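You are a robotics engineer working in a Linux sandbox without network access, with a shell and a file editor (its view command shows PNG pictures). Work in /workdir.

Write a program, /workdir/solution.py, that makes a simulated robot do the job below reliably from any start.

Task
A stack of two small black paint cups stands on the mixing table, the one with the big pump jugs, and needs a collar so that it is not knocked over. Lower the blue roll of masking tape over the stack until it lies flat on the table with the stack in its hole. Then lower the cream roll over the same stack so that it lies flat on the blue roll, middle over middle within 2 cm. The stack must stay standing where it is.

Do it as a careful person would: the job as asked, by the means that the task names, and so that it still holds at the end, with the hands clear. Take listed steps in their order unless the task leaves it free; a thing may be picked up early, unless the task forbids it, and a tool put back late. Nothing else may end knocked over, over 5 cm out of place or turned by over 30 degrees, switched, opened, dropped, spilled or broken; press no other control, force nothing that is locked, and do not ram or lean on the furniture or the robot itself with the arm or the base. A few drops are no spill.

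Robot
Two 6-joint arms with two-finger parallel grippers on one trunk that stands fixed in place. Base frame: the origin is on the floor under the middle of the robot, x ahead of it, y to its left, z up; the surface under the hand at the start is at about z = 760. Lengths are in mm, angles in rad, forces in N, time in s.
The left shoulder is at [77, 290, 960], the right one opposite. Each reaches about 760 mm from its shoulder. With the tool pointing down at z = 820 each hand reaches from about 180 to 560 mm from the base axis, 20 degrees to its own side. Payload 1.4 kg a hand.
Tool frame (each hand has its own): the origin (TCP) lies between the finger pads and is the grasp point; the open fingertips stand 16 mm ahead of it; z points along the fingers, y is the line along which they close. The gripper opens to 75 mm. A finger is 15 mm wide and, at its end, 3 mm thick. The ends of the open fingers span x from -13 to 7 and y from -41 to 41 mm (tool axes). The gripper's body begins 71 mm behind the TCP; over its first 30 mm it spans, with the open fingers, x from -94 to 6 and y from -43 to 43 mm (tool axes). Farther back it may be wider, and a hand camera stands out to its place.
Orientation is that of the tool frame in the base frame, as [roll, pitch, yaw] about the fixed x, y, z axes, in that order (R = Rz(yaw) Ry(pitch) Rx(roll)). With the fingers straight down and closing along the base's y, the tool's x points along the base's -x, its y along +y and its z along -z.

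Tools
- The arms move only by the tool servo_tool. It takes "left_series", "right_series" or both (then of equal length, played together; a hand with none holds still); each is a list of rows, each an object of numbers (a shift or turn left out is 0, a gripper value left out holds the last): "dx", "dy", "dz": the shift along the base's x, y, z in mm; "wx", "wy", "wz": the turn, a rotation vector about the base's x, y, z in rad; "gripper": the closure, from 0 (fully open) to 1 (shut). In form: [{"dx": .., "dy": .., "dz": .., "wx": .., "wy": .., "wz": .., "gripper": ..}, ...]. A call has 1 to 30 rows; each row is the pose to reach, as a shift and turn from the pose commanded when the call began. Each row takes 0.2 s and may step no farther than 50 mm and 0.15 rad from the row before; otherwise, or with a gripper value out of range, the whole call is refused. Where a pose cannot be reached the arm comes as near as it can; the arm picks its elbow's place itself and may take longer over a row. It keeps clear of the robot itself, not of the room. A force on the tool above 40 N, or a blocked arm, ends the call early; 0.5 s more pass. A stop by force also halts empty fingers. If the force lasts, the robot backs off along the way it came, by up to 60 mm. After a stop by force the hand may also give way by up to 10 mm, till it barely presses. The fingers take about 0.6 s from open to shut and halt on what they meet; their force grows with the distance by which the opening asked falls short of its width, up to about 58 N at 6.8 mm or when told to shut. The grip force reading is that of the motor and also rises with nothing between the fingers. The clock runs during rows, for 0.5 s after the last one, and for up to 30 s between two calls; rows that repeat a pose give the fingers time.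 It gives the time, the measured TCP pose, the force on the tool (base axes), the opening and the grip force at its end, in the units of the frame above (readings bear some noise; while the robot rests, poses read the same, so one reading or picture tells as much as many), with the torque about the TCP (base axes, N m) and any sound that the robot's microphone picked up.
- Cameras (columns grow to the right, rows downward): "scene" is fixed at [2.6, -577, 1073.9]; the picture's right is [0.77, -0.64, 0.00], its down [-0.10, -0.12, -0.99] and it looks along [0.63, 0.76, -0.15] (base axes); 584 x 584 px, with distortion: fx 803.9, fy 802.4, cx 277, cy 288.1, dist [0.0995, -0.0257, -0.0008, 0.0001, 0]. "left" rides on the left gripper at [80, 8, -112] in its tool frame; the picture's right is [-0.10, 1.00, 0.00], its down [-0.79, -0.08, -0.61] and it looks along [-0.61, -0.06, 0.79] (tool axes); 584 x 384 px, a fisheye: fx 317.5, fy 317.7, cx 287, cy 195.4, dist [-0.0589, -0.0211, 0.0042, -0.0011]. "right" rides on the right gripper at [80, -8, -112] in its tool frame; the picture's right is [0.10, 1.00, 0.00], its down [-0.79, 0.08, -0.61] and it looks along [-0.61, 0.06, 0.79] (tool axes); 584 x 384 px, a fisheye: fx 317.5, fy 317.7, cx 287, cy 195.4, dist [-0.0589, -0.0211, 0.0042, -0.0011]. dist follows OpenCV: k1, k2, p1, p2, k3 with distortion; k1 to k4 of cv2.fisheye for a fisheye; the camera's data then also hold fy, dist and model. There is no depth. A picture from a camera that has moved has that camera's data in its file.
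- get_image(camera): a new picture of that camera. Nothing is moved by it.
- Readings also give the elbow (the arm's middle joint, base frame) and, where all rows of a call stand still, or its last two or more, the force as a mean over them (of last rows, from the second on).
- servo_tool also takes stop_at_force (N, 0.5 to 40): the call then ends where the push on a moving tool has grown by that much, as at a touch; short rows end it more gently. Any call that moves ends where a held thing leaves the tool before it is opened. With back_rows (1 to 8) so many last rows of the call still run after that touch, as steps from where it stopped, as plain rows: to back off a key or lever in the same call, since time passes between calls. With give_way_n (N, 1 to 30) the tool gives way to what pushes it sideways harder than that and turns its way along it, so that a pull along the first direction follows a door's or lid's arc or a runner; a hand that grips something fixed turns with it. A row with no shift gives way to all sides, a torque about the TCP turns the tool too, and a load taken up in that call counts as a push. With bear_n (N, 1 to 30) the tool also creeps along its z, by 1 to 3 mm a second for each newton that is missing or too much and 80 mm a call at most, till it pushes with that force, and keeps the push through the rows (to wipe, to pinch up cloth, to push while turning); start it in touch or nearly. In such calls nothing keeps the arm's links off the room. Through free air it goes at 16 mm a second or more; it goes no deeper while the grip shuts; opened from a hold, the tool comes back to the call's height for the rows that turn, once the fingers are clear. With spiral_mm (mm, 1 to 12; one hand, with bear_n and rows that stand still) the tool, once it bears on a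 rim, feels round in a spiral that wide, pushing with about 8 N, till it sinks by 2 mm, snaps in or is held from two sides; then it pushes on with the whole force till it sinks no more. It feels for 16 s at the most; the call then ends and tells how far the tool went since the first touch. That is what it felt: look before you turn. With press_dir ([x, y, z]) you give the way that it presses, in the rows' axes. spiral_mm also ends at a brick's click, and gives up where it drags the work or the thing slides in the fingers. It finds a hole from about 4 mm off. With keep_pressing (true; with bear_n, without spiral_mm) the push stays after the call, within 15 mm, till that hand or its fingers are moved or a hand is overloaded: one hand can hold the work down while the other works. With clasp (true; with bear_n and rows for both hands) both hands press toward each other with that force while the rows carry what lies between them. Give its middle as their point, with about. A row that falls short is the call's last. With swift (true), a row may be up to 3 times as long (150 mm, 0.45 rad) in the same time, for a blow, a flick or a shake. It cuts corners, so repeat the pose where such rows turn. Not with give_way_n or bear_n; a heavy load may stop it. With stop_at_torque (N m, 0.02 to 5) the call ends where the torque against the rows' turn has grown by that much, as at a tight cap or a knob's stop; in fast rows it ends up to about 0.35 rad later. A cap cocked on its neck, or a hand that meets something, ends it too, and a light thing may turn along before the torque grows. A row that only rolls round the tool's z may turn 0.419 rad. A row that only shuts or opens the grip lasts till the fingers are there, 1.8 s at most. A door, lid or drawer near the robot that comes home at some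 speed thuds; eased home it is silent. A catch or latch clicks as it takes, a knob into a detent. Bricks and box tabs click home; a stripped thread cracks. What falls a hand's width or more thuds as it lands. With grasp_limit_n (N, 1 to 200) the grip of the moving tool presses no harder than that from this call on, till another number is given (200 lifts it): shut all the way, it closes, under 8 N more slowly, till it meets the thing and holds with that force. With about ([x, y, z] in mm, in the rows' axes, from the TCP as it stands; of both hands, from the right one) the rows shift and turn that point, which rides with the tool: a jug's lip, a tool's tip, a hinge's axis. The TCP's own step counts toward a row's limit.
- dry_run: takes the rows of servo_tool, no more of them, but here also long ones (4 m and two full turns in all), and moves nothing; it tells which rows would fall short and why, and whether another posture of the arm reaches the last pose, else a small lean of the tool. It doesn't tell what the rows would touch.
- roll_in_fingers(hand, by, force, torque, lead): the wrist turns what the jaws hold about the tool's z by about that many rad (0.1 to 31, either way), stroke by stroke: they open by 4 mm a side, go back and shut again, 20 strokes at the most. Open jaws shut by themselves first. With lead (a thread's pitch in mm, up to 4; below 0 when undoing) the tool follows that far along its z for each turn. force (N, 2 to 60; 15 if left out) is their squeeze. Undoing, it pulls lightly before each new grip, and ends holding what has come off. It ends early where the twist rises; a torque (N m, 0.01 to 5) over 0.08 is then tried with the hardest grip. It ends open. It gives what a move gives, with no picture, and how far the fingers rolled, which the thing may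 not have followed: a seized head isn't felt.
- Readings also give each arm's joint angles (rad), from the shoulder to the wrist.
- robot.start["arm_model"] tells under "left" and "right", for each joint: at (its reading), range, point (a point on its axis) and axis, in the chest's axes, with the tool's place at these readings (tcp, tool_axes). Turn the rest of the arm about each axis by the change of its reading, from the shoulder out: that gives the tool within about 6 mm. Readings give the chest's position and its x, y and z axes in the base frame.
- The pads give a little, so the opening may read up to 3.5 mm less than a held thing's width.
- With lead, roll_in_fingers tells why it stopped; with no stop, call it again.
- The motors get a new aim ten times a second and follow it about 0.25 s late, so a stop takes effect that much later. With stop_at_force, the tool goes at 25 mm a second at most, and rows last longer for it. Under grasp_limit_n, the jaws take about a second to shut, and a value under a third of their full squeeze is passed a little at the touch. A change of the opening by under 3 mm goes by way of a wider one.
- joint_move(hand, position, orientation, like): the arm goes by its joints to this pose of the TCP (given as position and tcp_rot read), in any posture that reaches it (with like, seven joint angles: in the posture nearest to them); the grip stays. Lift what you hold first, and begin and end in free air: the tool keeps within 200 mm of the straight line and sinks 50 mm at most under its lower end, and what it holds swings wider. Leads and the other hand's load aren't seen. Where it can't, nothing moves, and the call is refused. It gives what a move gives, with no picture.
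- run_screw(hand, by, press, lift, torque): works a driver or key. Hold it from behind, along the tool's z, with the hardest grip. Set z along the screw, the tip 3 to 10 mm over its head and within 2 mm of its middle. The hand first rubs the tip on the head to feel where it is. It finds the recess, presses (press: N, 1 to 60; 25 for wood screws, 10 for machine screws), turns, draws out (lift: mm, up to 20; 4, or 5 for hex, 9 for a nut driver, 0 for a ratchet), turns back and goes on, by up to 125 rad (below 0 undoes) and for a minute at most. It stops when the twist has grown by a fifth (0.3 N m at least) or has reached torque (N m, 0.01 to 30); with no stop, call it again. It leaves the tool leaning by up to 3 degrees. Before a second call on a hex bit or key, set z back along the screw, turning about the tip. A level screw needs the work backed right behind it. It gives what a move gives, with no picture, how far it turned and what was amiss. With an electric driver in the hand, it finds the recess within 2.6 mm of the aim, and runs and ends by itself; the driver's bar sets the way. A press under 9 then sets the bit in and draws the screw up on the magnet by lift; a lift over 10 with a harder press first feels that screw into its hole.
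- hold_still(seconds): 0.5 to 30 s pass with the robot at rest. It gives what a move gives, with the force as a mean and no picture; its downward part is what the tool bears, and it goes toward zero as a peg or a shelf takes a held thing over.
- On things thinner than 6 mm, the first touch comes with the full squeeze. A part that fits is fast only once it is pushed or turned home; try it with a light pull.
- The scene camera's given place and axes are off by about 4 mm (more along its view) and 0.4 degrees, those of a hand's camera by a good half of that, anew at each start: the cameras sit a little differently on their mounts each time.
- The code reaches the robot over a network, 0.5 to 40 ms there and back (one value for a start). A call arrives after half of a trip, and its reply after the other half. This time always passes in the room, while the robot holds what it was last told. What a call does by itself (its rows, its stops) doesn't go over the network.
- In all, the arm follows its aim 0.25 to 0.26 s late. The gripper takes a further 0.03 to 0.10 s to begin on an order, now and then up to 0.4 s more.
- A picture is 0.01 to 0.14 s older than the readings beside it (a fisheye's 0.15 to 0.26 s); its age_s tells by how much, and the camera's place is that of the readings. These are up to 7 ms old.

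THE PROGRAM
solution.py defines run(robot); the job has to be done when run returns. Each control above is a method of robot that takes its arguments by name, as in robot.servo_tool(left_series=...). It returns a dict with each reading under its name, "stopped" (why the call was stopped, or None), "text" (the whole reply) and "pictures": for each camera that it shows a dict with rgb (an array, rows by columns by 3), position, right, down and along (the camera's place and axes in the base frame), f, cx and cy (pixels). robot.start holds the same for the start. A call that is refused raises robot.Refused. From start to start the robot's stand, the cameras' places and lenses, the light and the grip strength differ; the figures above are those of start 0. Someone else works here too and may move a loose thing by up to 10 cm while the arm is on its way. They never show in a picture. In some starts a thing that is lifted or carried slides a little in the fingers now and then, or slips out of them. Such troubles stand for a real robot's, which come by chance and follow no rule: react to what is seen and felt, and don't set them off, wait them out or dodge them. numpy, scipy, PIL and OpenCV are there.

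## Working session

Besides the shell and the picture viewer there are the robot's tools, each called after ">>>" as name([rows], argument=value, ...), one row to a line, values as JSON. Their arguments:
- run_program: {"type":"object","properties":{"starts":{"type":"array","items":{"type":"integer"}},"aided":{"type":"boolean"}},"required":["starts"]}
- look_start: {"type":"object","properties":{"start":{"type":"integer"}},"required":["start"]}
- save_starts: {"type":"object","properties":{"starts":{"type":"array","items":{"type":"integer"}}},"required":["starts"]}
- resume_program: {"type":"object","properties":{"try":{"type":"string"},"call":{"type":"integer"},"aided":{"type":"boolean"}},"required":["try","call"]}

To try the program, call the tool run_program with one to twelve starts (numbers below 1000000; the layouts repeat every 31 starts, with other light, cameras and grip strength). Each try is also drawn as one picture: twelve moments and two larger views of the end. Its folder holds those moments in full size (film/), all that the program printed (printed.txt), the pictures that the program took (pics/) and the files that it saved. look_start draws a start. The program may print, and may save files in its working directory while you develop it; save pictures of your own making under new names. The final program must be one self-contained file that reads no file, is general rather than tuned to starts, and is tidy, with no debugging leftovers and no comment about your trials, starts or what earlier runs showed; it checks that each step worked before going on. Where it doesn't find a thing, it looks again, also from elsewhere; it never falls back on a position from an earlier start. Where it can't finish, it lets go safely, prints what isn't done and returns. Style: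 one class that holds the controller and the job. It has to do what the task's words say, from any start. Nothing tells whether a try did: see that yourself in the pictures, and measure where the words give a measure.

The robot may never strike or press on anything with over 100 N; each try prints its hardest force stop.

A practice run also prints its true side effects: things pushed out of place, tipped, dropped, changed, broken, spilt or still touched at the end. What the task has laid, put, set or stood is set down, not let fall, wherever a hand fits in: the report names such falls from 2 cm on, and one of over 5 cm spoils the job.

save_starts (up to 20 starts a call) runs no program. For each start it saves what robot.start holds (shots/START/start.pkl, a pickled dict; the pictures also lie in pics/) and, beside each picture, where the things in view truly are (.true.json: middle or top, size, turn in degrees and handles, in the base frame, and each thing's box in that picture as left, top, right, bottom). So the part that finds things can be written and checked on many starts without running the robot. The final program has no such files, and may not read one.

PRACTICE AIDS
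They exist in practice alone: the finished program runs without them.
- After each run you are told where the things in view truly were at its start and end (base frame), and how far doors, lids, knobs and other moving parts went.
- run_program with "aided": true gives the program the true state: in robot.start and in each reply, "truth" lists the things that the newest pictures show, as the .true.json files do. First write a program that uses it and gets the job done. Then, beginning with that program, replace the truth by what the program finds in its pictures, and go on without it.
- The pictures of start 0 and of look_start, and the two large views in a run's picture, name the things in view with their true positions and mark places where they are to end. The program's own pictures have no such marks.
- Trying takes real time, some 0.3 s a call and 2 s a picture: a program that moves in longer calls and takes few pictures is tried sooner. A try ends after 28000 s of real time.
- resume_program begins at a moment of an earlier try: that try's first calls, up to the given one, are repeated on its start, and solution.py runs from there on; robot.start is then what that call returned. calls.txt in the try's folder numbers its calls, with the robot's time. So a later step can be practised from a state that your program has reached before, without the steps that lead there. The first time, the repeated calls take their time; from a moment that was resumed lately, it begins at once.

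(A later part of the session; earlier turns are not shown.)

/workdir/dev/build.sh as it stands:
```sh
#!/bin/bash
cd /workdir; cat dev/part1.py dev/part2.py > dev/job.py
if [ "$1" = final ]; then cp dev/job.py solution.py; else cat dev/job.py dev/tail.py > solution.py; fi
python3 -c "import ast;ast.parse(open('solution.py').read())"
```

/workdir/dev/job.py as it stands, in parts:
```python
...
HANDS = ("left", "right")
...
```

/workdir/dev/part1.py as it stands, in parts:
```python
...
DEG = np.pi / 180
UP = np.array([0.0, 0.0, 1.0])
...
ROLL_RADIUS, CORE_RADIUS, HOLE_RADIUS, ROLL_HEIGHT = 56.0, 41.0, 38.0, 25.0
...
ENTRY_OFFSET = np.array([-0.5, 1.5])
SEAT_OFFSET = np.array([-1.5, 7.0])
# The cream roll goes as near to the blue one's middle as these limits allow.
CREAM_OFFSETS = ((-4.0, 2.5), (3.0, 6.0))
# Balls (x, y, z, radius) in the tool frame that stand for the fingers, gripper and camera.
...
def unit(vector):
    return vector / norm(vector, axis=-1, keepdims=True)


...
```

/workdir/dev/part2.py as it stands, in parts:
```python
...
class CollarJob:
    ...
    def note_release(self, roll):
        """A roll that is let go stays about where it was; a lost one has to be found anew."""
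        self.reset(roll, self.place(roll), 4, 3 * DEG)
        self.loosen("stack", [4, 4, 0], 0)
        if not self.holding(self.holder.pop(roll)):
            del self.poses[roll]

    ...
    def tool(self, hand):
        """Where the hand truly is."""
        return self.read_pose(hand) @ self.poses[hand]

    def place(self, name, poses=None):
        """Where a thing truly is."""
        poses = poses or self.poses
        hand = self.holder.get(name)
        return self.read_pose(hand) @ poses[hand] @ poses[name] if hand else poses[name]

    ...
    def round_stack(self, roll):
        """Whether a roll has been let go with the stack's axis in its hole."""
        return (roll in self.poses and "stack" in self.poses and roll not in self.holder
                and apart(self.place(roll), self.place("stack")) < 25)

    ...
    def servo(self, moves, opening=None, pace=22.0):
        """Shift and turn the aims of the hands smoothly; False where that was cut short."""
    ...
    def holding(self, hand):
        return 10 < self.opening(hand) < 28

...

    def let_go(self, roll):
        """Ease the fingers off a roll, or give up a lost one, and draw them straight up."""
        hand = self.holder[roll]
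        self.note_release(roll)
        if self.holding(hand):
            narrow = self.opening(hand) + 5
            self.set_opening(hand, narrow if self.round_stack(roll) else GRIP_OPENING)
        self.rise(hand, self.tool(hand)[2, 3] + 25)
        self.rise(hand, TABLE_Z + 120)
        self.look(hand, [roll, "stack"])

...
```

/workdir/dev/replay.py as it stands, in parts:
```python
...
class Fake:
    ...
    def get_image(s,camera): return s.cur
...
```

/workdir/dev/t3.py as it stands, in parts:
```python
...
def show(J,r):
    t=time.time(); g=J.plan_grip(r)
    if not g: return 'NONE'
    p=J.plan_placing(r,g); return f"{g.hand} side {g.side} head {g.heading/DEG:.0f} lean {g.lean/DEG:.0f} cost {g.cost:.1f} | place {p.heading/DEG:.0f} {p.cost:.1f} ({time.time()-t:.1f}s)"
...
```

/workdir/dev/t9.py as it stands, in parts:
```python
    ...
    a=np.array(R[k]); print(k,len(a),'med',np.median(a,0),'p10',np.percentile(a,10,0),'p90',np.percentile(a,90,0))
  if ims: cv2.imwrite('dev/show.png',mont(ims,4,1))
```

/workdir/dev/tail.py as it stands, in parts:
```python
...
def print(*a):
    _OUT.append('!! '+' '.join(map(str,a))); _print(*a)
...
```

```bash
cd /workdir && python3 dev/t19.py runs/016_* runs/017_* runs/018_* 2>&1 | cut -c1-150; for r in 008 009 010 011 012 013 014 015; do echo "=== $r: $(wc -l < runs/${r}_start0/solution.py) lines"; head -c 900 runs/${r}_start0/printed.txt; done
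```

```text
016_start6   blue  right lean 32 tcp over roll 27.2 off(ahead,fing) 0.7 5.8  nudged before 0 at release 0.5 -4.2
016_start7   blue  right lean 31 tcp over roll 26.9 off(ahead,fing) -1.6 4.8  nudged before 0 at release 0.2 -5.0
016_start8   blue  right lean 29 tcp over roll 25.6 off(ahead,fing) 0.5 3.6  nudged before 0 at release 0.5 -7.1
017_start10  blue  left  lean 35 tcp over roll 27.6 off(ahead,fing) 1.1 7.1  nudged before 0 at release -0.1 -4.5
017_start11  blue  left  lean 32 tcp over roll 25.5 off(ahead,fing) 2.5 5.9  nudged before 0 at release 0.7 -7.6
017_start12  blue  right lean 32 tcp over roll 24.2 off(ahead,fing) 0.5 7.2  nudged before 0 at release 0.5 -4.2
017_start12  cream left  lean 35 tcp over roll 25.1 off(ahead,fing) 3.6 3.4  nudged before 4 at release -0.0 -1.4
017_start13  blue  left  lean 35 tcp over roll 23.3 off(ahead,fing) 1.1 7.1  nudged before 0 at release 0.7 -6.3
017_start14  blue  left  lean 31 tcp over roll 26.0 off(ahead,fing) -0.9 7.6  nudged before 0 at release 0.6 -3.1
017_start15  blue  right lean 31 tcp over roll 27.1 off(ahead,fing) -0.2 6.4  nudged before 0 at release 0.6 -4.2
017_start16  blue  left  lean 31 tcp over roll 26.5 off(ahead,fing) 0.5 6.4  nudged before 0 at release 0.6 -4.4
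017_start17  blue  left  lean 32 tcp over roll 25.4 off(ahead,fing) 1.2 6.3  nudged before 0 at release 0.5 -3.1
017_start18  blue  right lean 31 tcp over roll 25.9 off(ahead,fing) 0.5 7.2  nudged before 0 at release 0.0 0.0
017_start18  cream left  lean 26 tcp over roll 25.0 off(ahead,fing) -2.8 1.4  nudged before 0 at release -0.1 -4.2
017_start9   blue  left  lean 37 tcp over roll 24.0 off(ahead,fing) 0.9 7.8  nudged before 0 at release 0.5 -4.4
018_start19  blue  left  lean 34 tcp over roll 26.2 off(ahead,fing) 0.1 6.7  nudged before 0 at release 0.4 -5.4
018_start20  blue  left  lean 34 tcp over roll 26.1 off(ahead,fing) 1.4 7.7  nudged before 0 at release 0.2 -4.5
018_start21  blue  left  lean 37 tcp over roll 26.0 off(ahead,fing) 0.9 7.1  nudged before 0 at release 0.0 0.0
018_start22  blue  left  lean 31 tcp over roll 24.6 off(ahead,fing) 0.6 7.2  nudged before 0 at release 0.7 -5.3
018_start23  blue  left  lean 31 tcp over roll 24.5 off(ahead,fing) 0.2 5.8  nudged before 0 at release 0.3 -6.7
018_start24  blue  left  lean 31 tcp over roll 26.3 off(ahead,fing) -0.1 8.1  nudged before 0 at release 0.3 -4.5
018_start25  blue  left  lean 32 tcp over roll 24.2 off(ahead,fing) -0.3 6.7  nudged before 0 at release -0.3 -3.6
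018_start26  blue  left  lean 35 tcp over roll 26.2 off(ahead,fing) 1.9 6.8  nudged before 0 at release 0.7 -5.3
018_start27  blue  left  lean 31 tcp over roll 25.0 off(ahead,fing) 0.6 7.2  nudged before 0 at release 0.7 -5.3
018_start28  blue  left  lean 31 tcp over roll 26.7 off(ahead,fing) 1.6 5.4  nudged before 0 at release 0.6 -5.3
018_start29  blue  left  lean 27 tcp over roll 27.0 off(ahead,fing) -1.3 7.1  nudged before 0 at release -0.0 -6.7
018_start30  blue  left  lean 31 tcp over roll 25.8 off(ahead,fing) 0.1 8.1  nudged before 0 at release 0.2 -4.5
=== 008: 9 lines
start ([422.5, -49.6, 789.6], 18.2, 57.8) [([445.0, -94.0, 773.0], 1), ([440.0, -100.0, 796.0], 0), ([440.0, -100.0, 771.0], 0)]
open 17 ([422.6, -49.7, 789.6], 18.7, 14.9) [([445.0, -94.0, 773.0], 1), ([441.0, -101.0, 796.0], 0), ([440.0, -100.0, 771.0], 0)]
open 18.5 ([422.8, -49.9, 789.6], 32.2, 0.0) [([445.0, -93.0, 772.0], 0), ([441.0, -101.0, 771.0], 0), ([445.0, -106.0, 796.0], 0)]
open 20 ([422.5, -49.6, 789.6], 20.3, 0.1) [([445.0, -94.0, 772.0], 0), ([441.0, -101.0, 771.0], 0), ([445.0, -106.0, 796.0], 0)]
open 21.5 ([422.5, -49.8, 789.5], 21.1, 0.0) [([445.0, -94.0, 772.0], 0), ([441.0, -101.0, 771.0], 0), ([445.0, -106.0, 796.0], 0)]
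open 23 ([420.8, -51.2, 788.0], 23.2, 0.1) [([445.0, -94.0, 772.0], 0), ([441.0, -101.0, 771.0], 0), ([445.0, -106.0, 796.0], 0)]
up ([418.8, -52.8, 788.0], 23.2, 0.0) [([445.0, -94.0, 772.0], 0), ([441.0, -101.0, 771.0], 0), ([445.0, -106.0, 796=== 009: 9 lines
start (51.5, [422.5, -49.6, 789.6], 18.2, 57.8) [([445.0, -94.0, 773.0], 1), ([440.0, -100.0, 796.0], 0), ([440.0, -100.0, 771.0], 0)]
open (52.4, [422.4, -49.5, 789.6], 23.4, 0.0) [([445.0, -94.0, 772.0], 0), ([441.0, -101.0, 771.0], 0), ([445.0, -106.0, 796.0], 0)]
.3, -0.4]
right_mean force: [-0.75, 0.06, -0.1]
right_moment: [-0.01, -0.02, -0.03]
right_grip_width: 23.4
right_gripper_force: 0.0
right_joint angles: [0.637, 0.569, 0.0, 1.957, 0.066, 1.674, 0.073]
right_elbow: [190.5, -204.6, 1182.6]
right joints allow a turn about the tool's z of: [1.92, -2.094]
chest position: [-0.0, -0.1, 959.9]
chest axes: [[1.0, 0.0, 0.0], [0.0, 1.0, 0.0], [0.0, 0.0, 1.0]]
wait (54.0, [422.4, -49.5, 789.6], 23.4, 0.2) [([445.0, -94.0, 772.0], 0), ([441.0, -101.0, 771.0], 0), ([445.0, -106.0, 796.0], 0)]
up (55.1, [418.3, -53.2, 796.3], 23.4, 0.0) [([445.0, -94.0, 772.0], 0), ([441.0, -101.0, 771.0], === 010: 12 lines
start (51.5, [422.5, -49.6, 789.6], 18.2, 57.8) [([445.0, -94.0, 773.0], 1), ([440.0, -100.0, 796.0], 0), ([440.0, -100.0, 771.0], 0)]
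open (54.9, [422.2, -50.5, 789.4], 23.5, 0.0) [([445.0, -94.0, 772.0], 0), ([441.0, -101.0, 771.0], 0), ([445.0, -107.0, 796.0], 0)]
wait (56.5, [422.2, -50.5, 789.4], 23.5, 0.0) [([445.0, -94.0, 772.0], 0), ([441.0, -101.0, 771.0], 0), ([445.0, -107.0, 796.0], 0)]
up (57.6, [418.4, -53.2, 797.3], 23.5, 0.1) [([445.0, -94.0, 772.0], 0), ([441.0, -101.0, 771.0], 0), ([445.0, -107.0, 796.0], 0)]
up (58.8, [418.8, -53.5, 811.9], 23.5, 0.1) [([445.0, -94.0, 772.0], 0), ([445.0, -107.0, 796.0], 0), ([441.0, -101.0, 771.0], 0)]
up (59.9, [419.2, -53.1, 856.8], 23.5, 0.1) [([445.0, -94.0, 772.0], 0), ([445.0, -107.0, 796.0], 0), ([441.0, -101.0, 771.0], 0)]
24.5 61.1 24.3
26 62.4 26.0
28 63.6 28.3
30 64.8 30.3
34 66.0 33.9
30 66.9 29.8
28 68.1 27.9
27 69.3 27.1
=== 011: 5 lines
open (52.4, [422.4, -49.5, 789.6], 26.4, 0.0) [([445.0, -94.0, 772.0], 0), ([441.0, -101.0, 771.0], 0), ([445.0, -106.0, 796.0], 0)]
=== 012: 6 lines
ease (52.7, [422.5, -49.5, 789.6], 19.1, 10.1) [([445.0, -94.0, 773.0], 1), ([441.0, -101.0, 796.0], 0), ([440.0, -100.0, 771.0], 0)]
open (54.0, [422.7, -49.8, 789.6], 22.1, 0.1) [([445.0, -94.0, 772.0], 0), ([441.0, -102.0, 771.0], 0), ([446.0, -107.0, 796.0], 0)]
=== 013: 16 lines
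10 14.5 {} pushed 0.0 then 0.0 10.0 13.8 0.9 [595.6, -10.4, 801.4]
10 17 {} pushed 0.0 then 0.0 10.2 16.8 1.0 [598.9, -12.6, 804.7]
10 20 {} pushed 0.0 then 0.0 10.2 19.7 0.9 [600.3, -14.0, 804.3]
0 5 {} pushed 0.0 then 0.0 0.0 6.0 1.3 [601.4, -16.1, 803.6]
10 12 {} pushed 0.0 then 0.0 10.1 12.3 1.2 [600.4, -19.3, 798.9]
10 15 {'grasp_limit_n': 2} pushed 0.0 then 0.0 10.0 15.0 1.0 [602.9, -19.9, 802.0]
=== 014: 18 lines
10 14.5 {} pushed 6.996 then 3.074 10.2 15.0 0.9 [563.2, 8.1, 798.0]
10 17 {} pushed 3.074 then 3.604 9.8 16.5 1.0 [558.9, 11.1, 798.5]
10 12 {} pushed 1.696 then 2.7560000000000002 9.5 11.8 1.2 [553.5, 13.7, 798.0]
0 5 {} pushed 0.848 then 7.526 0.0 6.2 1.3 [543.3, 18.4, 798.0]
=== 015: 7 lines
ease (52.8, [422.4, -49.5, 789.6], 19.3, 5.8) [([445.0, -94.0, 773.0], 1), ([441.0, -101.0, 796.0], 0), ([440.0, -100.0, 771.0], 0)]
wait (54.4, [422.3, -49.3, 789.6], 19.3, 5.2) [([445.0, -94.0, 773.0], 1), ([441.0, -101.0, 796.0], 0), ([440.0, -100.0, 771.0], 0)]
open (55.8, [422.7, -49.8, 789.6], 21.8, 0.1) [([445.0, -93.0, 772.0], 0), ([441.0, -102.0, 771.0], 0), ([446.0, -108.0, 796.0], 0)]
```

```bash
cd /workdir && for r in 008 009 010 011 012 013 014 015; do echo "=== $r"; cat runs/${r}_start0/solution.py | cut -c1-260; done; echo; cat runs/010_start0/printed.txt | tail -12; cat runs/008_start0/calls.txt | tail -12
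```

```text
=== 008
def run(robot):
    def tr(tag,r=None):
        t=robot.get_image(camera='right')['truth']
        print(tag, r and (r['right_position'],r['right_grip_width'],r['right_gripper_force']),[(x['centre'],x['tilt']) for x in t if 'olive' in x['name'] or x['name']=='masking tape' and x['centre'][0]<500])
    tr('start',robot.start)
    for w in (17,18.5,20,21.5,23):
        r=robot.servo_tool(right_series=[{'gripper':1-w/75}]*3); tr(f'open {w}',r)
    for k in range(7):
        r=robot.servo_tool(right_series=[{'dz':3},{'dz':6}]); tr('up',r)
=== 009
def run(robot):
    def tr(tag,r=None):
        t=robot.get_image(camera='right')['truth']
        print(tag, r and (r['t'],r['right_position'],r['right_grip_width'],r['right_gripper_force']),[(x['centre'],x['tilt']) for x in t if 'olive' in x['name'] or x['name']=='masking tape' and x['centre'][0]<500])
    tr('start',robot.start)
    r=robot.servo_tool(right_series=[{'gripper':1-23.2/75}]); tr('open',r); print(r['text'][-400:])
    r=robot.hold_still(seconds=1); tr('wait',r)
    for k in range(2):
        r=robot.servo_tool(right_series=[{'dz':5},{'dz':10},{'dz':15}]); tr('up',r)
=== 010
def run(robot):
    def tr(tag,r=None):
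        t=robot.get_image(camera='right')['truth']
        print(tag, r and (r['t'],r['right_position'],r['right_grip_width'],r['right_gripper_force']),[(x['centre'],x['tilt']) for x in t if 'olive' in x['name'] or x['name']=='masking tape' and x['centre'][0]<500])
    tr('start',robot.start)
    r=robot.servo_tool(right_series=[{'gripper':1-w/75,'dz':0.1*k} for k,w in enumerate((13,14.5,16,17,18,19,20,21,22,23))]); tr('open',r)
    r=robot.hold_still(seconds=1); tr('wait',r)
    for k in range(2):
        r=robot.servo_tool(right_series=[{'dz':5},{'dz':10},{'dz':15}]); tr('up',r)
    r=robot.servo_tool(right_series=[{'dz':15},{'dz':30},{'dz':45}]); tr('up',r)
    for w in (24.5,26,28,30,34,30,28,27,26):
        r=robot.servo_tool(right_series=[{'gripper':1-w/75,'dz':0.1}]); print(w,r['t'],r['right_grip_width'])
=== 011
def run(robot):
    def tr(tag,r=None):
        t=robot.get_image(camera='right')['truth']
        print(tag, r and (r['t'],r['right_position'],r['right_grip_width'],r['right_gripper_force']),[(x['centre'],x['tilt']) for x in t if 'olive' in x['name'] or x['name']=='masking tape' and x['centre'][0]<500])
    r=robot.servo_tool(right_series=[{'gripper':1-26/75}]); tr('open',r)
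=== 012
def run(robot):
    def tr(tag,r=None):
        t=robot.get_image(camera='right')['truth']
        print(tag, r and (r['t'],r['right_position'],r['right_grip_width'],r['right_gripper_force']),[(x['centre'],x['tilt']) for x in t if 'olive' in x['name'] or x['name']=='masking tape' and x['centre'][0]<500])
    r=robot.servo_tool(right_series=[{'gripper':1-17.5/75}]); tr('ease',r)
    r=robot.servo_tool(right_series=[{'gripper':1-22.3/75}]); tr('open',r)
=== 013
import numpy as np
def run(robot):
    o=np.array([-0.848,0.53])
    def roll():
        t=robot.get_image(camera='right')['truth']
        c=[x['centre'] for x in t if x['name']=='masking tape' and x['centre'][1]<80][0]
        return np.array(c[:2])
    def mv(d,dz=0,n=3,g=None):
        return robot.servo_tool(right_series=[dict(dx=o[0]*d*k/n,dy=o[1]*d*k/n,dz=dz*k/n,**({} if g is None else {'gripper':1-g/75})) for k in list(range(1,n+1))+[n]])
    def grip(w,**k): return robot.servo_tool(right_series=[{'gripper':1-w/75}],**k)
    mv(0,45); mv(-60,0,g=10); mv(0,-45); 
    push=12
    for a,b,kw in ((10,14.5,{}),(10,17,{}),(10,20,{}),(0,5,{}),(10,12,{}),(10,15,dict(grasp_limit_n=2))):
        grip(a,**kw); p=roll(); r0=mv(-push,0,n=6); p0=roll(); r=grip(b); p1=roll()
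        print(a,b,kw,'pushed',(p-p0)@o,'then',(p0-p1)@o,r0['right_grip_width'],r['right_grip_width'],round(r['t']-r0['t'],1),r['right_position'])
        push=(p0-p1)@o+(8 if (a,b)==(10,20) else 3)
=== 014
import numpy as np
def run(robot):
    o=np.array([-0.848,0.53])
    def roll():
        t=robot.get_image(camera='right')['truth']
        c=[x['centre'] for x in t if x['name']=='masking tape' and x['centre'][1]<80][0]
        return np.array(c[:2])
    def mv(d,dz=0,n=3,g=None):
        r=robot.servo_tool(right_series=[dict(dx=o[0]*d*k/n,dy=o[1]*d*k/n,dz=dz*k/n,**({} if g is None else {'gripper':1-g/75})) for k in list(range(1,n+1))+[n]])
        if 'reach' in r['text']: print('REACH')
        return r
    def grip(w,**k): return robot.servo_tool(right_series=[{'gripper':1-w/75}],**k)
    mv(0,40); mv(-30,0,g=10); mv(0,-36); 
    push=16
    for a,b,kw in ((10,14.5,{}),(10,17,{}),(10,12,{}),(0,5,{})):
        grip(a,**kw); p=roll(); r0=mv(push,0,n=6); p0=roll(); r=grip(b); p1=roll()
        print(a,b,kw,'pushed',(p0-p)@o,'then',(p1-p0)@o,r0['right_grip_width'],r['right_grip_width'],round(r['t']-r0['t'],1),r['right_position'])
        push=(p1-p0)@o+(8 if (a,b)==(10,12) else 3)
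=== 015
def run(robot):
    def tr(tag,r=None):
        t=robot.get_image(camera='right')['truth']
        print(tag, r and (r['t'],r['right_position'],r['right_grip_width'],r['right_gripper_force']),[(x['centre'],x['tilt']) for x in t if 'olive' in x['name'] or x['name']=='masking tape' and x['centre'][0]<500])
    r=robot.servo_tool(right_series=[{'gripper':1}]*4,grasp_limit_n=1); tr('ease',r)
    r=robot.hold_still(seconds=1); tr('wait',r)
    r=robot.servo_tool(right_series=[{'gripper':1-23.5/75}]); tr('open',r)

up (57.6, [418.4, -53.2, 797.3], 23.5, 0.1) [([445.0, -94.0, 772.0], 0), ([441.0, -101.0, 771.0], 0), ([445.0, -107.0, 796.0], 0)]
up (58.8, [418.8, -53.5, 811.9], 23.5, 0.1) [([445.0, -94.0, 772.0], 0), ([445.0, -107.0, 796.0], 0), ([441.0, -101.0, 771.0], 0)]
up (59.9, [419.2, -53.1, 856.8], 23.5, 0.1) [([445.0, -94.0, 772.0], 0), ([445.0, -107.0, 796.0], 0), ([441.0, -101.0, 771.0], 0)]
24.5 61.1 24.3
26 62.4 26.0
28 63.6 28.3
30 64.8 30.3
34 66.0 33.9
30 66.9 29.8
28 68.1 27.9
27 69.3 27.1
26 70.6 26.0
58 60.1 s servo_tool
59 60.1 s get_image
60 61.0 s servo_tool
61 61.0 s get_image
62 62.0 s servo_tool
63 62.0 s get_image
64 62.9 s servo_tool
65 62.9 s get_image
66 63.9 s servo_tool
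67 63.9 s get_image
68 64.8 s servo_tool
69 64.8 s get_image
```

```bash
cd /workdir && cp solution.py dev/final_v4.py && awk '{printf "%s:%s:%s ", $1,$2,substr($4,1,1)} END{print ""}' runs/022_start1201/calls.txt; cat > solution.py <<'EOF'
def run(robot):
    def tr(tag,r=None):
        t=robot.get_image(camera='left')['truth']
        print(tag, r and (r['t'],r['left_position'],r['left_grip_width'],r['left_gripper_force']),[(x['centre'],x['tilt']) for x in t if 'olive' in x['name'] or x['name']=='masking tape' and x['centre'][0]<500])
    tr('start',robot.start)
    w0=robot.start['left_grip_width']
    for d in (0.1,0.5,0.9,1.3,1.7,2.2,2.8,3.5):
        r=robot.servo_tool(left_series=[{'gripper':1-(w0+d)/75}]*3); tr(f'open +{d}',r)
        r=robot.servo_tool(left_series=[{'gripper':1}]*3); w0=r['left_grip_width']; print('   shut',w0,r['left_gripper_force'])
EOF
```

```text
1:4.4:s 2:4.4:g 3:8.7:g 4:11.7:g 5:19.2:s 6:19.2:g 7:21.9:s 8:22.0:g 9:24.4:s 10:24.4:g 11:26.9:s 12:26.9:g 13:29.2:s 14:29.2:g 15:31.2:s 16:33.3:s 17:34.6:s 18:34.6:g 19:37.5:s 20:37.5:g 21:40.2:s 22:40.2:g 23:41.0:g 24:42.2:g 25:44.6:s 26:44.6:g 27:46.6:s 28:46.6:g 29:48.7:s 30:48.7:g 31:50.6:s 32:50.6:g 33:52.5:s 34:52.5:g 35:54.4:s 36:54.4:g 37:56.2:s 38:56.3:g 39:58.1:s 40:58.2:g 41:60.1:s 42:60.1:g 43:61.7:s 44:61.7:g 45:63.1:s 46:64.3:s 47:65.8:s 48:67.1:s 49:68.2:s 50:70.5:s 51:70.6:g 52:72.9:s 53:78.0:s 54:78.0:g 55:80.7:g 56:81.5:g 57:88.0:s 58:88.0:g 59:90.0:s 60:90.0:g 61:92.3:s 62:92.3:g 63:94.4:s 64:94.5:g 65:96.5:s 66:96.5:g 67:97.8:s 68:97.8:g 69:99.5:s 70:101.7:s 71:103.0:s 72:103.0:g 73:107.0:s 74:107.0:g 75:110.5:s 76:110.5:g 77:111.1:g 78:111.9:g 79:113.7:s 80:113.7:g 81:115.8:s 82:115.8:g 83:117.7:s 84:117.7:g 85:119.4:s 86:119.4:g 87:121.1:s 88:121.1:g 89:122.8:s 90:122.8:g 91:124.6:s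 92:124.6:g 93:126.3:s 94:127.5:s 95:129.4:s 96:130.7:s 97:131.8:s 98:133.6:s 99:133.6:g 100:135.4:s 101:140.5:s 102:140.5:g 103:141.9:g 104:142.9:g 
```

>>> resume_program(try="022_start1201", call=46, aided=true)

```text
start 1201: the program ran to its end; ended at 84 s after 25 calls; force stops 0; side effects: masking tape is still touched; picture: runs/023_start1201/film.png
truly, at the start (base frame, mm): masking tape middle [540.0, -10.0, 788.0], turned -90.0 degrees; mixing table top [615.0, -531.0, 760.0], turned -90.0 degrees; masking tape middle [570.0, 110.0, 788.0], turned -90.0 degrees; cup lid middle [390.0, -100.0, 809.0], turned -90.0 degrees; small cup of olive paint middle [390.0, -100.0, 796.0], turned -90.0 degrees; cup lid middle [390.0, -100.0, 784.0], turned -90.0 degrees; small cup of olive paint middle [390.0, -100.0, 771.0], turned -90.0 degrees; wide brush middle [533.0, -164.0, 873.0], turned -2.0 degrees; round brush middle [583.0, -137.0, 872.0], turned -122.0 degrees; flat brush middle [581.0, -194.0, 872.0], turned 119.0 degrees; brush pot middle [565.0, -165.0, 815.0], turned -90.0 degrees; stir stick middle [485.0, -390.0, 761.0], turned -88.0 degrees; small canvas middle [570.0, 50.0, 768.0], turned 0.0 degrees; mixing cup of coral paint middle [550.0, -360.0, 775.0], turned 67.0 degrees; mixing cup of blue paint middle [610.0, -280.0, 775.0], turned -12.0 degrees; cup lid middle [705.0, -215.0, 791.0], turned -111.0 degrees
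truly, at the end (base frame, mm): masking tape middle [385.0, -105.0, 773.0], turned -98.0 degrees; mixing table top [615.0, -531.0, 760.0], turned -90.0 degrees; masking tape middle [570.0, 110.0, 788.0], turned -90.0 degrees; cup lid middle [390.0, -100.0, 784.0], turned -90.0 degrees; small cup of olive paint middle [390.0, -100.0, 771.0], turned -90.0 degrees; small cup of olive paint middle [397.0, -97.0, 796.0], turned -90.0 degrees; cup lid middle [397.0, -97.0, 809.0], turned -90.0 degrees; wide brush middle [533.0, -164.0, 873.0], turned -2.0 degrees; brush pot middle [565.0, -165.0, 815.0], turned -90.0 degrees; round brush middle [583.0, -137.0, 872.0], turned -122.0 degrees; flat brush middle [581.0, -194.0, 872.0], turned 119.0 degrees; small canvas middle [570.0, 50.0, 768.0], turned 0.0 degrees; stir stick middle [485.0, -390.0, 761.0], turned -88.0 degrees; mixing cup of blue paint middle [610.0, -280.0, 775.0], turned -12.0 degrees; mixing cup of coral paint middle [550.0, -360.0, 775.0], turned 67.0 degrees; spare cup of teal paint middle [715.0, -130.0, 775.0], turned -167.0 degrees
start (64.2, [345.0, -128.7, 784.1], 18.1, 52.7) [([385.0, -105.0, 773.0], 0), ([390.0, -100.0, 771.0], 0), ([390.0, -100.0, 796.0], 0)]
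open +0.1 (65.4, [345.3, -128.5, 784.0], 18.0, 47.3) [([385.0, -105.0, 773.0], 0), ([390.0, -100.0, 771.0], 0), ([397.0, -97.0, 796.0], 0)]
   shut 18.0 53.2
open +0.5 (67.9, [345.3, -128.4, 783.9], 19.1, 3.1) [([385.0, -105.0, 773.0], 0), ([390.0, -100.0, 771.0], 0), ([397.0, -97.0, 796.0], 0)]
   shut 17.8 46.6
open +0.9 (70.8, [345.0, -128.7, 783.8], 19.1, 1.6) [([385.0, -104.0, 772.0], 0), ([390.0, -100.0, 771.0], 0), ([397.0, -97.0, 796.0], 0)]
   shut 18.1 50.8
open +1.3 (73.1, [345.2, -128.6, 783.8], 19.1, 0.6) [([385.0, -105.0, 772.0], 0), ([390.0, -100.0, 771.0], 0), ([397.0, -97.0, 796.0], 0)]
   shut 18.1 52.9
open +1.7 (75.6, [345.1, -128.7, 783.8], 19.7, 0.0) [([385.0, -105.0, 772.0], 0), ([390.0, -100.0, 771.0], 0), ([397.0, -97.0, 796.0], 0)]
   shut 17.9 53.4
open +2.2 (78.0, [345.2, -128.7, 783.8], 19.8, 0.1) [([385.0, -105.0, 772.0], 0), ([390.0, -100.0, 771.0], 0), ([397.0, -97.0, 796.0], 0)]
   shut 17.8 53.3
open +2.8 (80.5, [345.2, -128.8, 783.7], 21.0, 0.0) [([385.0, -105.0, 772.0], 0), ([390.0, -100.0, 771.0], 0), ([397.0, -97.0, 796.0], 0)]
   shut 18.1 52.8
open +3.5 (83.0, [345.1, -128.8, 783.6], 21.9, 0.1) [([385.0, -105.0, 772.0], 0), ([390.0, -100.0, 771.0], 0), ([397.0, -97.0, 796.0], 0)]
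   shut 18.2 53.4
```

```bash
cd /workdir && cp dev/final_v4.py solution.py && cat > dev/t24.py <<'EOF'
"""release calls"""
import sys; sys.path.insert(0,'dev')
import pickle
from job import *
def tops(e): 
    return [np.array(x['centre'][:2]) for x in e['reply'].get('truth') or [] if x['name']=='cup lid' and abs(x['centre'][2]-809)<4 and x['centre'][0]<520]
for run in sys.argv[1:]:
    L=[e for e in pickle.load(open(run+'/log.pkl','rb')) if 'reply' in e and e['kind']!='start']
    S=[e for e in L if e['kind']=='servo_tool']; k=0
    for a,b in zip(S,S[1:]):
        for h in HANDS:
            rows=b['kw'].get(h+'_series')
            if rows and 20<75*(1-rows[-1].get('gripper',1))<28:
                k+=1
                before=[t for e in L if e['n']<b['n'] and e['kind']=='get_image' for t in tops(e)][-1]
                after=[t for e in L if e['n']>b['n'] and e['kind']=='get_image' for t in tops(e)][0]
                ra,rb=a['reply'],b['reply']
                if k==1: print(f"{run[5:]:12} {h:5} w {ra[h+'_grip_width']} F {ra[h+'_gripper_force']} ask {75*(1-rows[-1]['gripper']):.1f} got {rb[h+'_grip_width']} dt {rb['t']-ra['t']:.1f} dpos {np.round(np.array(rb[h+'_position'])-ra[h+'_position'],1)} Fw {ra[h+'_wrist_force']} M {ra[h+'_moment']} nudge {norm(after-before):.1f}")
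EOF
python3 dev/t24.py runs/016_* runs/017_* runs/018_*
```

```text
016_start6   right w 15.5 F 56.5 ask 20.5 got 20.3 dt 1.5 dpos [0. 0. 0.] Fw [0.9, -0.4, 2.2] M [-0.07, 0.16, 0.04] nudge 4.2
016_start7   right w 16.1 F 53.9 ask 21.1 got 21.4 dt 1.6 dpos [0.  0.1 0. ] Fw [-0.5, -1.3, 2.2] M [-0.08, 0.08, 0.01] nudge 5.0
016_start8   right w 16.1 F 55.8 ask 21.1 got 21.1 dt 1.5 dpos [-0.2  0.2 -0.2] Fw [0.9, -0.8, 2.1] M [-0.05, 0.19, 0.06] nudge 7.1
017_start10  left  w 18.0 F 49.7 ask 23.0 got 22.7 dt 1.4 dpos [ 0.5 -0.4  0.8] Fw [-0.9, 1.5, 0.2] M [0.04, 0.09, -0.08] nudge 4.5
017_start11  left  w 18.2 F 53.0 ask 23.2 got 23.3 dt 1.5 dpos [ 1.2 -1.8  0.9] Fw [1.1, 0.7, 0.6] M [0.09, 0.12, -0.06] nudge 7.6
017_start12  right w 15.7 F 56.8 ask 20.7 got 20.8 dt 1.3 dpos [1.2 0.5 0.6] Fw [-1.5, -1.3, 0.8] M [0.07, 0.0, 0.03] nudge 4.2
017_start13  left  w 18.4 F 54.8 ask 23.4 got 23.6 dt 1.5 dpos [-0.2 -0.2 -0.4] Fw [1.1, -0.8, 0.9] M [0.08, 0.11, -0.04] nudge 6.3
017_start14  left  w 17.6 F 54.1 ask 22.6 got 22.5 dt 1.5 dpos [ 0.9 -1.4  0.4] Fw [-0.7, 0.5, 2.2] M [0.17, 0.08, -0.02] nudge 3.2
017_start15  right w 15.5 F 53.9 ask 20.5 got 20.8 dt 1.3 dpos [1.4 1.  0.5] Fw [-1.4, -2.6, 2.4] M [0.0, 0.08, 0.04] nudge 4.2
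017_start16  left  w 18.0 F 55.0 ask 23.0 got 23.2 dt 1.3 dpos [-0.1 -0.1  0. ] Fw [-0.1, 2.4, 0.7] M [0.06, 0.09, -0.04] nudge 4.5
017_start17  left  w 18.2 F 60.3 ask 23.2 got 23.3 dt 1.5 dpos [-0.1  0.  -0.1] Fw [1.3, -2.4, 0.9] M [0.1, 0.14, -0.04] nudge 3.2
017_start18  right w 16.6 F 57.4 ask 21.6 got 21.5 dt 1.5 dpos [0.7 0.7 0.4] Fw [-1.1, -1.3, 1.3] M [-0.02, 0.1, -0.01] nudge 0.0
017_start9   left  w 18.0 F 50.4 ask 23.0 got 22.8 dt 1.3 dpos [ 0.1 -0.6  0.3] Fw [-1.0, 1.3, 1.6] M [0.05, 0.12, -0.05] nudge 4.5
018_start19  left  w 18.1 F 50.6 ask 23.1 got 23.1 dt 1.3 dpos [0.1 0.  0.1] Fw [-0.7, 1.5, 0.7] M [0.03, 0.08, -0.08] nudge 5.4
018_start20  left  w 17.5 F 59.8 ask 22.5 got 22.6 dt 1.5 dpos [ 0.   0.  -0.2] Fw [1.7, -0.4, 0.9] M [0.08, 0.14, -0.08] nudge 4.5
018_start21  left  w 16.1 F 58.5 ask 21.1 got 21.1 dt 1.5 dpos [ 0.2  0.1 -0.1] Fw [0.1, -0.4, 0.4] M [0.08, 0.06, -0.04] nudge 0.0
018_start22  left  w 18.3 F 55.7 ask 23.3 got 22.9 dt 1.6 dpos [ 0.2 -0.4  0.2] Fw [-0.5, 1.4, 1.5] M [0.05, 0.12, -0.01] nudge 5.4
018_start23  left  w 18.0 F 53.4 ask 23.0 got 23.1 dt 1.5 dpos [ 0.  -0.1  0. ] Fw [0.3, 0.8, 1.9] M [0.12, 0.14, -0.02] nudge 6.7
018_start24  left  w 16.2 F 57.7 ask 21.2 got 21.1 dt 1.3 dpos [ 0.1 -0.3  0.2] Fw [-1.1, 2.6, 1.3] M [0.03, 0.09, -0.03] nudge 4.5
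018_start25  left  w 18.3 F 57.1 ask 23.3 got 23.0 dt 1.5 dpos [-0.2  0.   0.1] Fw [-0.2, -0.5, 1.4] M [0.16, 0.17, -0.05] nudge 3.6
018_start26  left  w 17.6 F 52.2 ask 22.6 got 22.7 dt 1.6 dpos [0.2 0.  0. ] Fw [-1.2, 1.8, 0.3] M [0.0, 0.02, 0.01] nudge 5.4
018_start27  left  w 18.1 F 53.0 ask 23.1 got 23.0 dt 1.5 dpos [-0.4  0.5 -0.4] Fw [0.9, 0.1, 0.9] M [0.14, 0.11, -0.02] nudge 5.4
018_start28  left  w 16.1 F 59.1 ask 21.1 got 21.3 dt 1.5 dpos [ 0.8 -1.  -0.1] Fw [-0.2, 0.5, 1.0] M [0.15, 0.14, -0.01] nudge 5.4
018_start29  left  w 15.9 F 54.0 ask 20.9 got 20.9 dt 1.3 dpos [ 0.  -0.1 -0.1] Fw [0.7, 0.7, -0.3] M [0.11, 0.08, -0.04] nudge 6.7
018_start30  left  w 16.9 F 51.8 ask 21.9 got 21.9 dt 1.5 dpos [ 0.5  0.4 -0.1] Fw [-0.1, 1.8, 1.1] M [0.08, 0.06, -0.04] nudge 4.5
```

```bash
cd /workdir && cat > solution.py <<'EOF'
import numpy as np
def run(robot):
    def tr(tag,r=None):
        t=robot.get_image(camera='left')['truth']
        print(tag, r and (r['t'],r['left_position'],r['left_tcp_rot'],r['left_grip_width']),[(x['centre'],x['tilt']) for x in t if 'olive' in x['name'] or x['name']=='masking tape' and x['centre'][0]<500])
    tr('start',robot.start)
    o=np.array([-0.86,-0.51,0]); ax=np.cross([0,0,1],o)
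    a=np.radians(6)
    rows=[dict(zip(('wx','wy','wz'),map(float,ax*a*k))) for k in (.15,.4,.7,.9,1,1)]
    r=robot.servo_tool(left_series=rows,about=list(map(float,o*9.5+[0,0,-25]))); tr('tilt',r)
    r=robot.servo_tool(left_series=[{'gripper':1-23/75}]*4); tr('open',r)
    for k in range(2):
        r=robot.servo_tool(left_series=[{'dz':5},{'dz':13},{'dz':20},{'dz':25},{'dz':25}]); tr('up',r)
EOF
```

```text
(no output)
```

>>> resume_program(try="022_start1201", call=46, aided=true)

```text
start 1201: the program ran to its end; ended at 71 s after 9 calls; force stops 0; side effects: none; picture: runs/024_start1201/film.png
truly, at the start (base frame, mm): masking tape middle [540.0, -10.0, 788.0], turned -90.0 degrees; mixing table top [615.0, -531.0, 760.0], turned -90.0 degrees; masking tape middle [570.0, 110.0, 788.0], turned -90.0 degrees; cup lid middle [390.0, -100.0, 809.0], turned -90.0 degrees; small cup of olive paint middle [390.0, -100.0, 796.0], turned -90.0 degrees; cup lid middle [390.0, -100.0, 784.0], turned -90.0 degrees; small cup of olive paint middle [390.0, -100.0, 771.0], turned -90.0 degrees; wide brush middle [533.0, -164.0, 873.0], turned -2.0 degrees; round brush middle [583.0, -137.0, 872.0], turned -122.0 degrees; flat brush middle [581.0, -194.0, 872.0], turned 119.0 degrees; brush pot middle [565.0, -165.0, 815.0], turned -90.0 degrees; stir stick middle [485.0, -390.0, 761.0], turned -88.0 degrees; small canvas middle [570.0, 50.0, 768.0], turned 0.0 degrees; mixing cup of coral paint middle [550.0, -360.0, 775.0], turned 67.0 degrees; mixing cup of blue paint middle [610.0, -280.0, 775.0], turned -12.0 degrees; cup lid middle [705.0, -215.0, 791.0], turned -111.0 degrees
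truly, at the end (base frame, mm): masking tape middle [382.0, -107.0, 772.0], turned -99.0 degrees; mixing table top [615.0, -531.0, 760.0], turned -90.0 degrees; masking tape middle [570.0, 110.0, 788.0], turned -90.0 degrees; cup lid middle [390.0, -100.0, 809.0], turned -90.0 degrees; small cup of olive paint middle [390.0, -100.0, 796.0], turned -90.0 degrees; cup lid middle [390.0, -100.0, 784.0], turned -90.0 degrees; small cup of olive paint middle [390.0, -100.0, 771.0], turned -90.0 degrees; wide brush middle [533.0, -164.0, 873.0], turned -2.0 degrees; brush pot middle [565.0, -165.0, 815.0], turned -90.0 degrees; round brush middle [583.0, -137.0, 872.0], turned -122.0 degrees; flat brush middle [581.0, -194.0, 872.0], turned 119.0 degrees; small canvas middle [570.0, 50.0, 768.0], turned 0.0 degrees; stir stick middle [485.0, -390.0, 761.0], turned -88.0 degrees; mixing cup of blue paint middle [610.0, -280.0, 775.0], turned -12.0 degrees; mixing cup of coral paint middle [550.0, -360.0, 775.0], turned 67.0 degrees; cup lid middle [715.0, -130.0, 791.0], turned -167.0 degrees
start (64.2, [345.0, -128.7, 784.1], [3.137, 0.532, 2.06], 18.1) [([385.0, -105.0, 773.0], 0), ([390.0, -100.0, 771.0], 0), ([390.0, -100.0, 796.0], 0)]
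tilt (66.0, [343.4, -131.3, 785.5], [3.021, 0.531, 2.009], 18.1) [([384.0, -107.0, 778.0], 6), ([390.0, -100.0, 771.0], 0), ([390.0, -100.0, 796.0], 0)]
open (67.5, [342.9, -130.6, 784.2], [3.013, 0.529, 2.0], 23.1) [([384.0, -107.0, 772.0], 0), ([390.0, -100.0, 771.0], 0), ([390.0, -100.0, 796.0], 0)]
up (69.1, [340.3, -126.0, 796.6], [3.014, 0.511, 1.999], 23.1) [([382.0, -107.0, 772.0], 0), ([390.0, -100.0, 796.0], 0), ([390.0, -100.0, 771.0], 0)]
up (70.6, [340.9, -127.4, 822.8], [3.013, 0.51, 1.997], 23.1) [([382.0, -107.0, 772.0], 0), ([390.0, -100.0, 796.0], 0), ([390.0, -100.0, 771.0], 0)]
```

```bash
cd /workdir && cp dev/final_v4.py solution.py && python3 dev/t19.py runs/016_* runs/017_* runs/018_* runs/020_* 2>&1 | grep -c . ; sed -e "s/for run in sys.argv\[1:\]:/for run in [a for a in sys.argv[1:] if a[0]!='-']:/" -i dev/t19.py; python3 dev/t19.py -c runs/016_* runs/017_* runs/018_* 2>&1 | grep cream | cut -c1-150; cat dev/tr.py; grep -n "LOOK\| l d\| r d" runs/017_start18/trace.txt | tail -28 | cut -c1-220
```

```text
36
016_start6   cream left  lean 34 tcp over roll 26.9 off(ahead,fing) 5.8 4.1  nudged before 4 at release 0.0 0.0
016_start7   cream left  lean 30 tcp over roll 33.0 off(ahead,fing) 6.4 4.8  nudged before 5 at release 0.0 0.0
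016_start8   cream left  lean 30 tcp over roll 26.1 off(ahead,fing) 8.7 2.1  nudged before 7 at release 0.0 0.0
017_start10  cream left  lean 31 tcp over roll 26.6 off(ahead,fing) 1.6 1.2  nudged before 4 at release 0.0 0.0
017_start11  cream left  lean 31 tcp over roll 25.9 off(ahead,fing) 4.9 -1.1  nudged before 8 at release 0.0 0.0
017_start12  cream left  lean 35 tcp over roll 25.1 off(ahead,fing) 3.6 3.4  nudged before 4 at release -0.0 -1.4
017_start13  cream left  lean 32 tcp over roll 28.2 off(ahead,fing) 5.2 1.4  nudged before 6 at release 0.0 0.0
017_start14  cream left  lean 32 tcp over roll 26.8 off(ahead,fing) -0.5 2.2  nudged before 3 at release 0.0 0.0
017_start15  cream left  lean 35 tcp over roll 26.6 off(ahead,fing) 4.3 2.7  nudged before 4 at release 0.0 0.0
017_start16  cream left  lean 31 tcp over roll 27.5 off(ahead,fing) 3.0 1.0  nudged before 4 at release 0.0 0.0
017_start17  cream left  lean 31 tcp over roll 26.1 off(ahead,fing) 3.3 3.9  nudged before 3 at release 0.0 0.0
017_start18  cream left  lean 26 tcp over roll 25.0 off(ahead,fing) -2.8 1.4  nudged before 0 at release -0.1 -4.2
017_start9   cream left  lean 34 tcp over roll 26.8 off(ahead,fing) 0.7 2.1  nudged before 4 at release 0.0 0.0
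018_start19  cream left  lean 31 tcp over roll 24.7 off(ahead,fing) 1.0 2.0  nudged before 5 at release 0.0 0.0
018_start20  cream left  lean 31 tcp over roll 23.4 off(ahead,fing) 2.9 1.2  nudged before 4 at release 0.0 0.0
018_start21  cream left  lean 31 tcp over roll 26.3 off(ahead,fing) -1.3 5.2  nudged before 0 at release 0.0 0.0
018_start22  cream left  lean 31 tcp over roll 26.1 off(ahead,fing) 0.8 0.6  nudged before 5 at release 0.0 0.0
018_start23  cream left  lean 29 tcp over roll 26.4 off(ahead,fing) 2.2 0.5  nudged before 7 at release 0.0 0.0
018_start24  cream left  lean 31 tcp over roll 22.7 off(ahead,fing) 2.3 1.9  nudged before 4 at release 0.0 0.0
018_start25  cream left  lean 31 tcp over roll 25.7 off(ahead,fing) -0.5 2.2  nudged before 4 at release 0.0 0.0
018_start26  cream left  lean 31 tcp over roll 28.2 off(ahead,fing) 0.8 0.6  nudged before 5 at release 0.0 0.0
018_start27  cream left  lean 30 tcp over roll 25.6 off(ahead,fing) 0.0 0.0  nudged before 5 at release 0.0 0.0
018_start28  cream left  lean 31 tcp over roll 25.9 off(ahead,fing) -1.2 2.9  nudged before 5 at release 0.0 0.0
018_start29  cream left  lean 28 tcp over roll 26.4 off(ahead,fing) -0.8 -0.6  nudged before 7 at release 0.0 0.0
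018_start30  cream left  lean 30 tcp over roll 36.1 off(ahead,fing) -0.6 0.8  nudged before 4 at release 0.0 0.0
"""compact trace with truth: tr.py run [lo hi] [-m]"""
import pickle,sys,re,numpy as np
run=sys.argv[1]; a=[x for x in sys.argv[2:] if x[0]!='-']; lo,hi=(int(a[0]),int(a[1])) if a else (0,9999)
L={e['n']:e for e in pickle.load(open(run+'/log.pkl','rb'))[1:]}
n=0
for line in open(run+'/trace.txt'):
    line=line.rstrip(); m=re.match(r' *(\d+) (\S+)',line)
    if m: n=int(m[1])
    if not lo<=n<=hi: continue
    if m and m[2]=='LOOK':
        t=L[n]['reply'].get('truth') or []
        f=lambda key:' '.join(f"({x['centre'][0]:.0f},{x['centre'][1]:.0f},{x['centre'][2]-(12.4 if key[0]=='m' else 0):.0f}{'' if not x['tilt'] else 't'+str(x['tilt'])})" for x in t if key in x['name'])
        line=re.sub(r'(\d)\.\d(?=[ \]])',r'\1',re.sub(r'\d+\.\d(?=[ \]])',lambda m:f"{float(m[0]):.0f}",line)).replace('LOOK ','').replace('(0.','(.').replace('/0.','/.')
        if '-p' not in sys.argv: line=re.sub(r' P\[.*','',line)
        print(line,'|T',f('masking'),f('olive')) if t else print(line)
    elif not m or '-m' in sys.argv or re.search(r'\] \S',line.split('F[')[-1]): print(line[:200])
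143:136 LOOK left b[439.6 -88.4 758.7]0.0d(0.86/0.36) C*[440.1 -96.8 834.4]5.3d(0.87/0.85) s[443.5 -95.7 759.0](0.42/0.46)
144:137 LOOK right B[439.5 -88.2 758.9]0.1d(0.89/0.73) C*[440.3 -97.1 835.1]4.7d(0.64/0.98) S[443.5 -95.6 759.1](0.76/0.66) P[620 -161 761](0.73/0.84)
145:138 LOOK scene B[439.5 -88.2 758.8]0.2d(0.90/0.78) c*[440.3 -97.1 835.1]4.7d(0.52/1.00) S[443.3 -95.4 759.1](0.77/0.67) P[620 -161 761](0.84/0.47)
147:139 t241.4 l d[2.1 -0.4 -9.0] -> [402.1, -141.0, 861.4] w18.0 F[-4 7 -1] 
148:140 LOOK left B[439.6 -88.4 758.8]0.2d(0.89/0.36) C*[441.4 -96.2 825.1]2.4d(0.86/0.85) s[443.4 -95.5 759.1]
149:141 t243.2 l d[0.7 -0.5 -9.0] -> [402.1, -141.1, 852.6] w18.0 F[-5 5 -1] 
150:142 LOOK left B[439.6 -88.4 758.8]0.2d(0.84/0.34) C*[440.7 -95.4 816.4]1.0d(0.88/0.86) s[443.4 -95.5 759.1](0.94/0.25)
151:143 t245.0 l d[0.7 -0.5 -9.0] -> [403.1, -141.3, 844.0] w18.0 F[-5 5 -1] 
152:144 LOOK left B[439.6 -88.4 758.8]0.2d(0.81/0.34) C*[441.2 -95.9 807.8]0.6d(0.90/0.85) s[443.4 -95.5 759.1](1.00/0.30)
153:145 t247.0 l d[-0.9 0.6 -9.0] -> [402.0, -143.3, 838.8] w17.9 F[-4 6 -0] 
154:146 LOOK left B[439.5 -88.4 758.8]0.2d(0.77/0.33) C*[440.9 -97.2 802.9]0.5d(0.86/0.86) s[443.3 -95.5 759.1](1.00/0.36)
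155:147 t248.8 l d[-1.3 1.8 -9.0] -> [401.1, -140.7, 829.7] w17.9 F[2 -1 0] 
156:148 LOOK left b[439.4 -88.6 758.9]0.2d(0.73/0.25) C*[439.5 -94.6 794.0]0.1d(0.90/0.76) S[443.4 -95.3 759.1](0.86/0.54)
157:149 t250.7 l d[-0.5 0.3 -9.0] -> [401.0, -139.6, 821.3] w17.9 F[0 0 2] 
158:150 LOOK left b[439.4 -88.5 758.8]0.2d(0.85/0.25) C*[438.8 -93.2 785.7]0.1d(0.92/0.78) S[443.5 -95.3 759.1](0.83/0.81)
159:151 t252.4 l d[-0.0 -0.0 -3.7] -> [400.6, -140.0, 821.1] w17.9 F[0 1 4] 
160:152 t253.6 l d[0.0 0.0 4.1] -> [401.5, -139.3, 821.3] w17.9 F[-3 2 1] 
161:153 t255.1 l d[0.0 0.0 0.0] -> [402.4, -140.2, 821.6] w23.1 F[-1 1 1] 
162:154 t256.5 l d[0.0 0.0 25.0] -> [402.2, -140.3, 836.5] w23.1 F[-2 4 -2] 
163:155 t257.6 l d[0.2 -0.0 10.0] -> [401.6, -139.4, 842.2] w23.1 F[0 1 -2] 
164:156 t258.8 l d[0.6 -0.7 4.2] -> [401.9, -140.4, 846.3] w23.1 F[-0 1 -1] 
165:157 t260.5 l d[0.0 0.0 44.0] -> [403.3, -141.2, 894.5] w23.1 F[4 -6 -1] 
166:158 LOOK left b[439.6 -88.5 758.8]0.1d C[438.6 -93.0 786.4]0.8d(0.94/0.76) S[445.1 -92.3 759.0](0.63/1.00) P[620 -161 761](0.85/0.80)
167:159 t262.8 l d[0.0 0.0 5.4] -> [402.9, -140.2, 897.3] w23.1 F[-0 1 -2] 
168:160 t268.1 l d[-114.4 470.7 91.2] -> [288.4, 328.6, 997.0] w45.8 F[1 -3 -2] 
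169:161 LOOK scene B[439.2 -88.0 758.9]0.2d(0.82/0.32) C[439.9 -94.3 784.9]0.3d(0.84/0.92) S[446.3 -93.4 759.0](0.56/0.49) P[619 -160 761](0.82/0.47)
170:162 LOOK left b[439.1 -87.9 759.1]0.2d(0.50/0.39) C[388.3 -28.9 753.2]4.1d(0.79/0.68) S[446.3 -93.2 759.2](0.66/0.54)
171:163 LOOK right b[439.1 -87.9 759.0]0.2d(0.28/0.61) C[437.9 -95.4 785.6]0.8d(0.81/0.93) s[446.3 -93.2 759.1](0.48/1.00) P[619 -161 761](0.73/0.84)
```

```bash
cd /workdir && python3 - <<'EOF'
s=open('dev/part2.py').read()
def rep(a,b):
    global s
    assert s.count(a)==1,a
    s=s.replace(a,b)
rep('''    def let_go(self, roll):
        """Ease the fingers off a roll, or give up a lost one, and draw them straight up."""
        hand = self.holder[roll]
        self.note_release(roll)
        if self.holding(hand):
            narrow''','''    def tip_away(self, hand, roll):
        """Lean the fingers away from the top cup, about the roll's edge under them."""
        lever = self.tool(hand)[:3, 3] - self.place(roll)[:3, 3]
        outward = unit(lever * [1, 1, 0])
        turn = RELEASE_TILT * np.cross(UP, outward)
        self.servo({hand: np.r_[np.cross(turn, lever - ROLL_RADIUS * outward), turn]}, pace=0.8)

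    def let_go(self, roll):
        """Ease the fingers off a roll, or give up a lost one, and draw them straight up."""
        hand = self.holder[roll]
        self.note_release(roll)
        if self.holding(hand):
            if roll == "blue" and self.round_stack(roll):
                self.tip_away(hand, roll)
            narrow''')
open('dev/part2.py','w').write(s)
s=open('dev/part1.py').read()
rep('''SEAT_OFFSET = np.array([-1.5, 7.0])
''','''SEAT_OFFSET = np.array([-1.0, 6.0])
# Jaws spring wide as they leave a hold; this tilt keeps the inner finger off the top cup then.
RELEASE_TILT = 7 * DEG
''')
rep('((-4.0, 2.5), (3.0, 6.0))','((-4.0, 4.0), (3.0, 6.0))')
open('dev/part1.py','w').write(s)
import cv2,numpy as np
d='runs/022_start10085/pics/'
names=['116_left','120_scene','121_left','122_right','124_left','128_right','131_left','135_right','138_left']
ims=[]
for n in names:
    im=cv2.imread(d+n+'.png')
    if 'scene' not in n: im=im[::-1,::-1]
    else: im=im[200:]
    im=im.copy(); cv2.putText(im,n,(5,25),0,.8,(0,255,255),2); ims.append(im)
cv2.imwrite('dev/show.png',np.vstack([np.hstack(ims[i:i+3]) for i in range(0,9,3)]))
EOF
dev/build.sh
```

```text
(no output)
```

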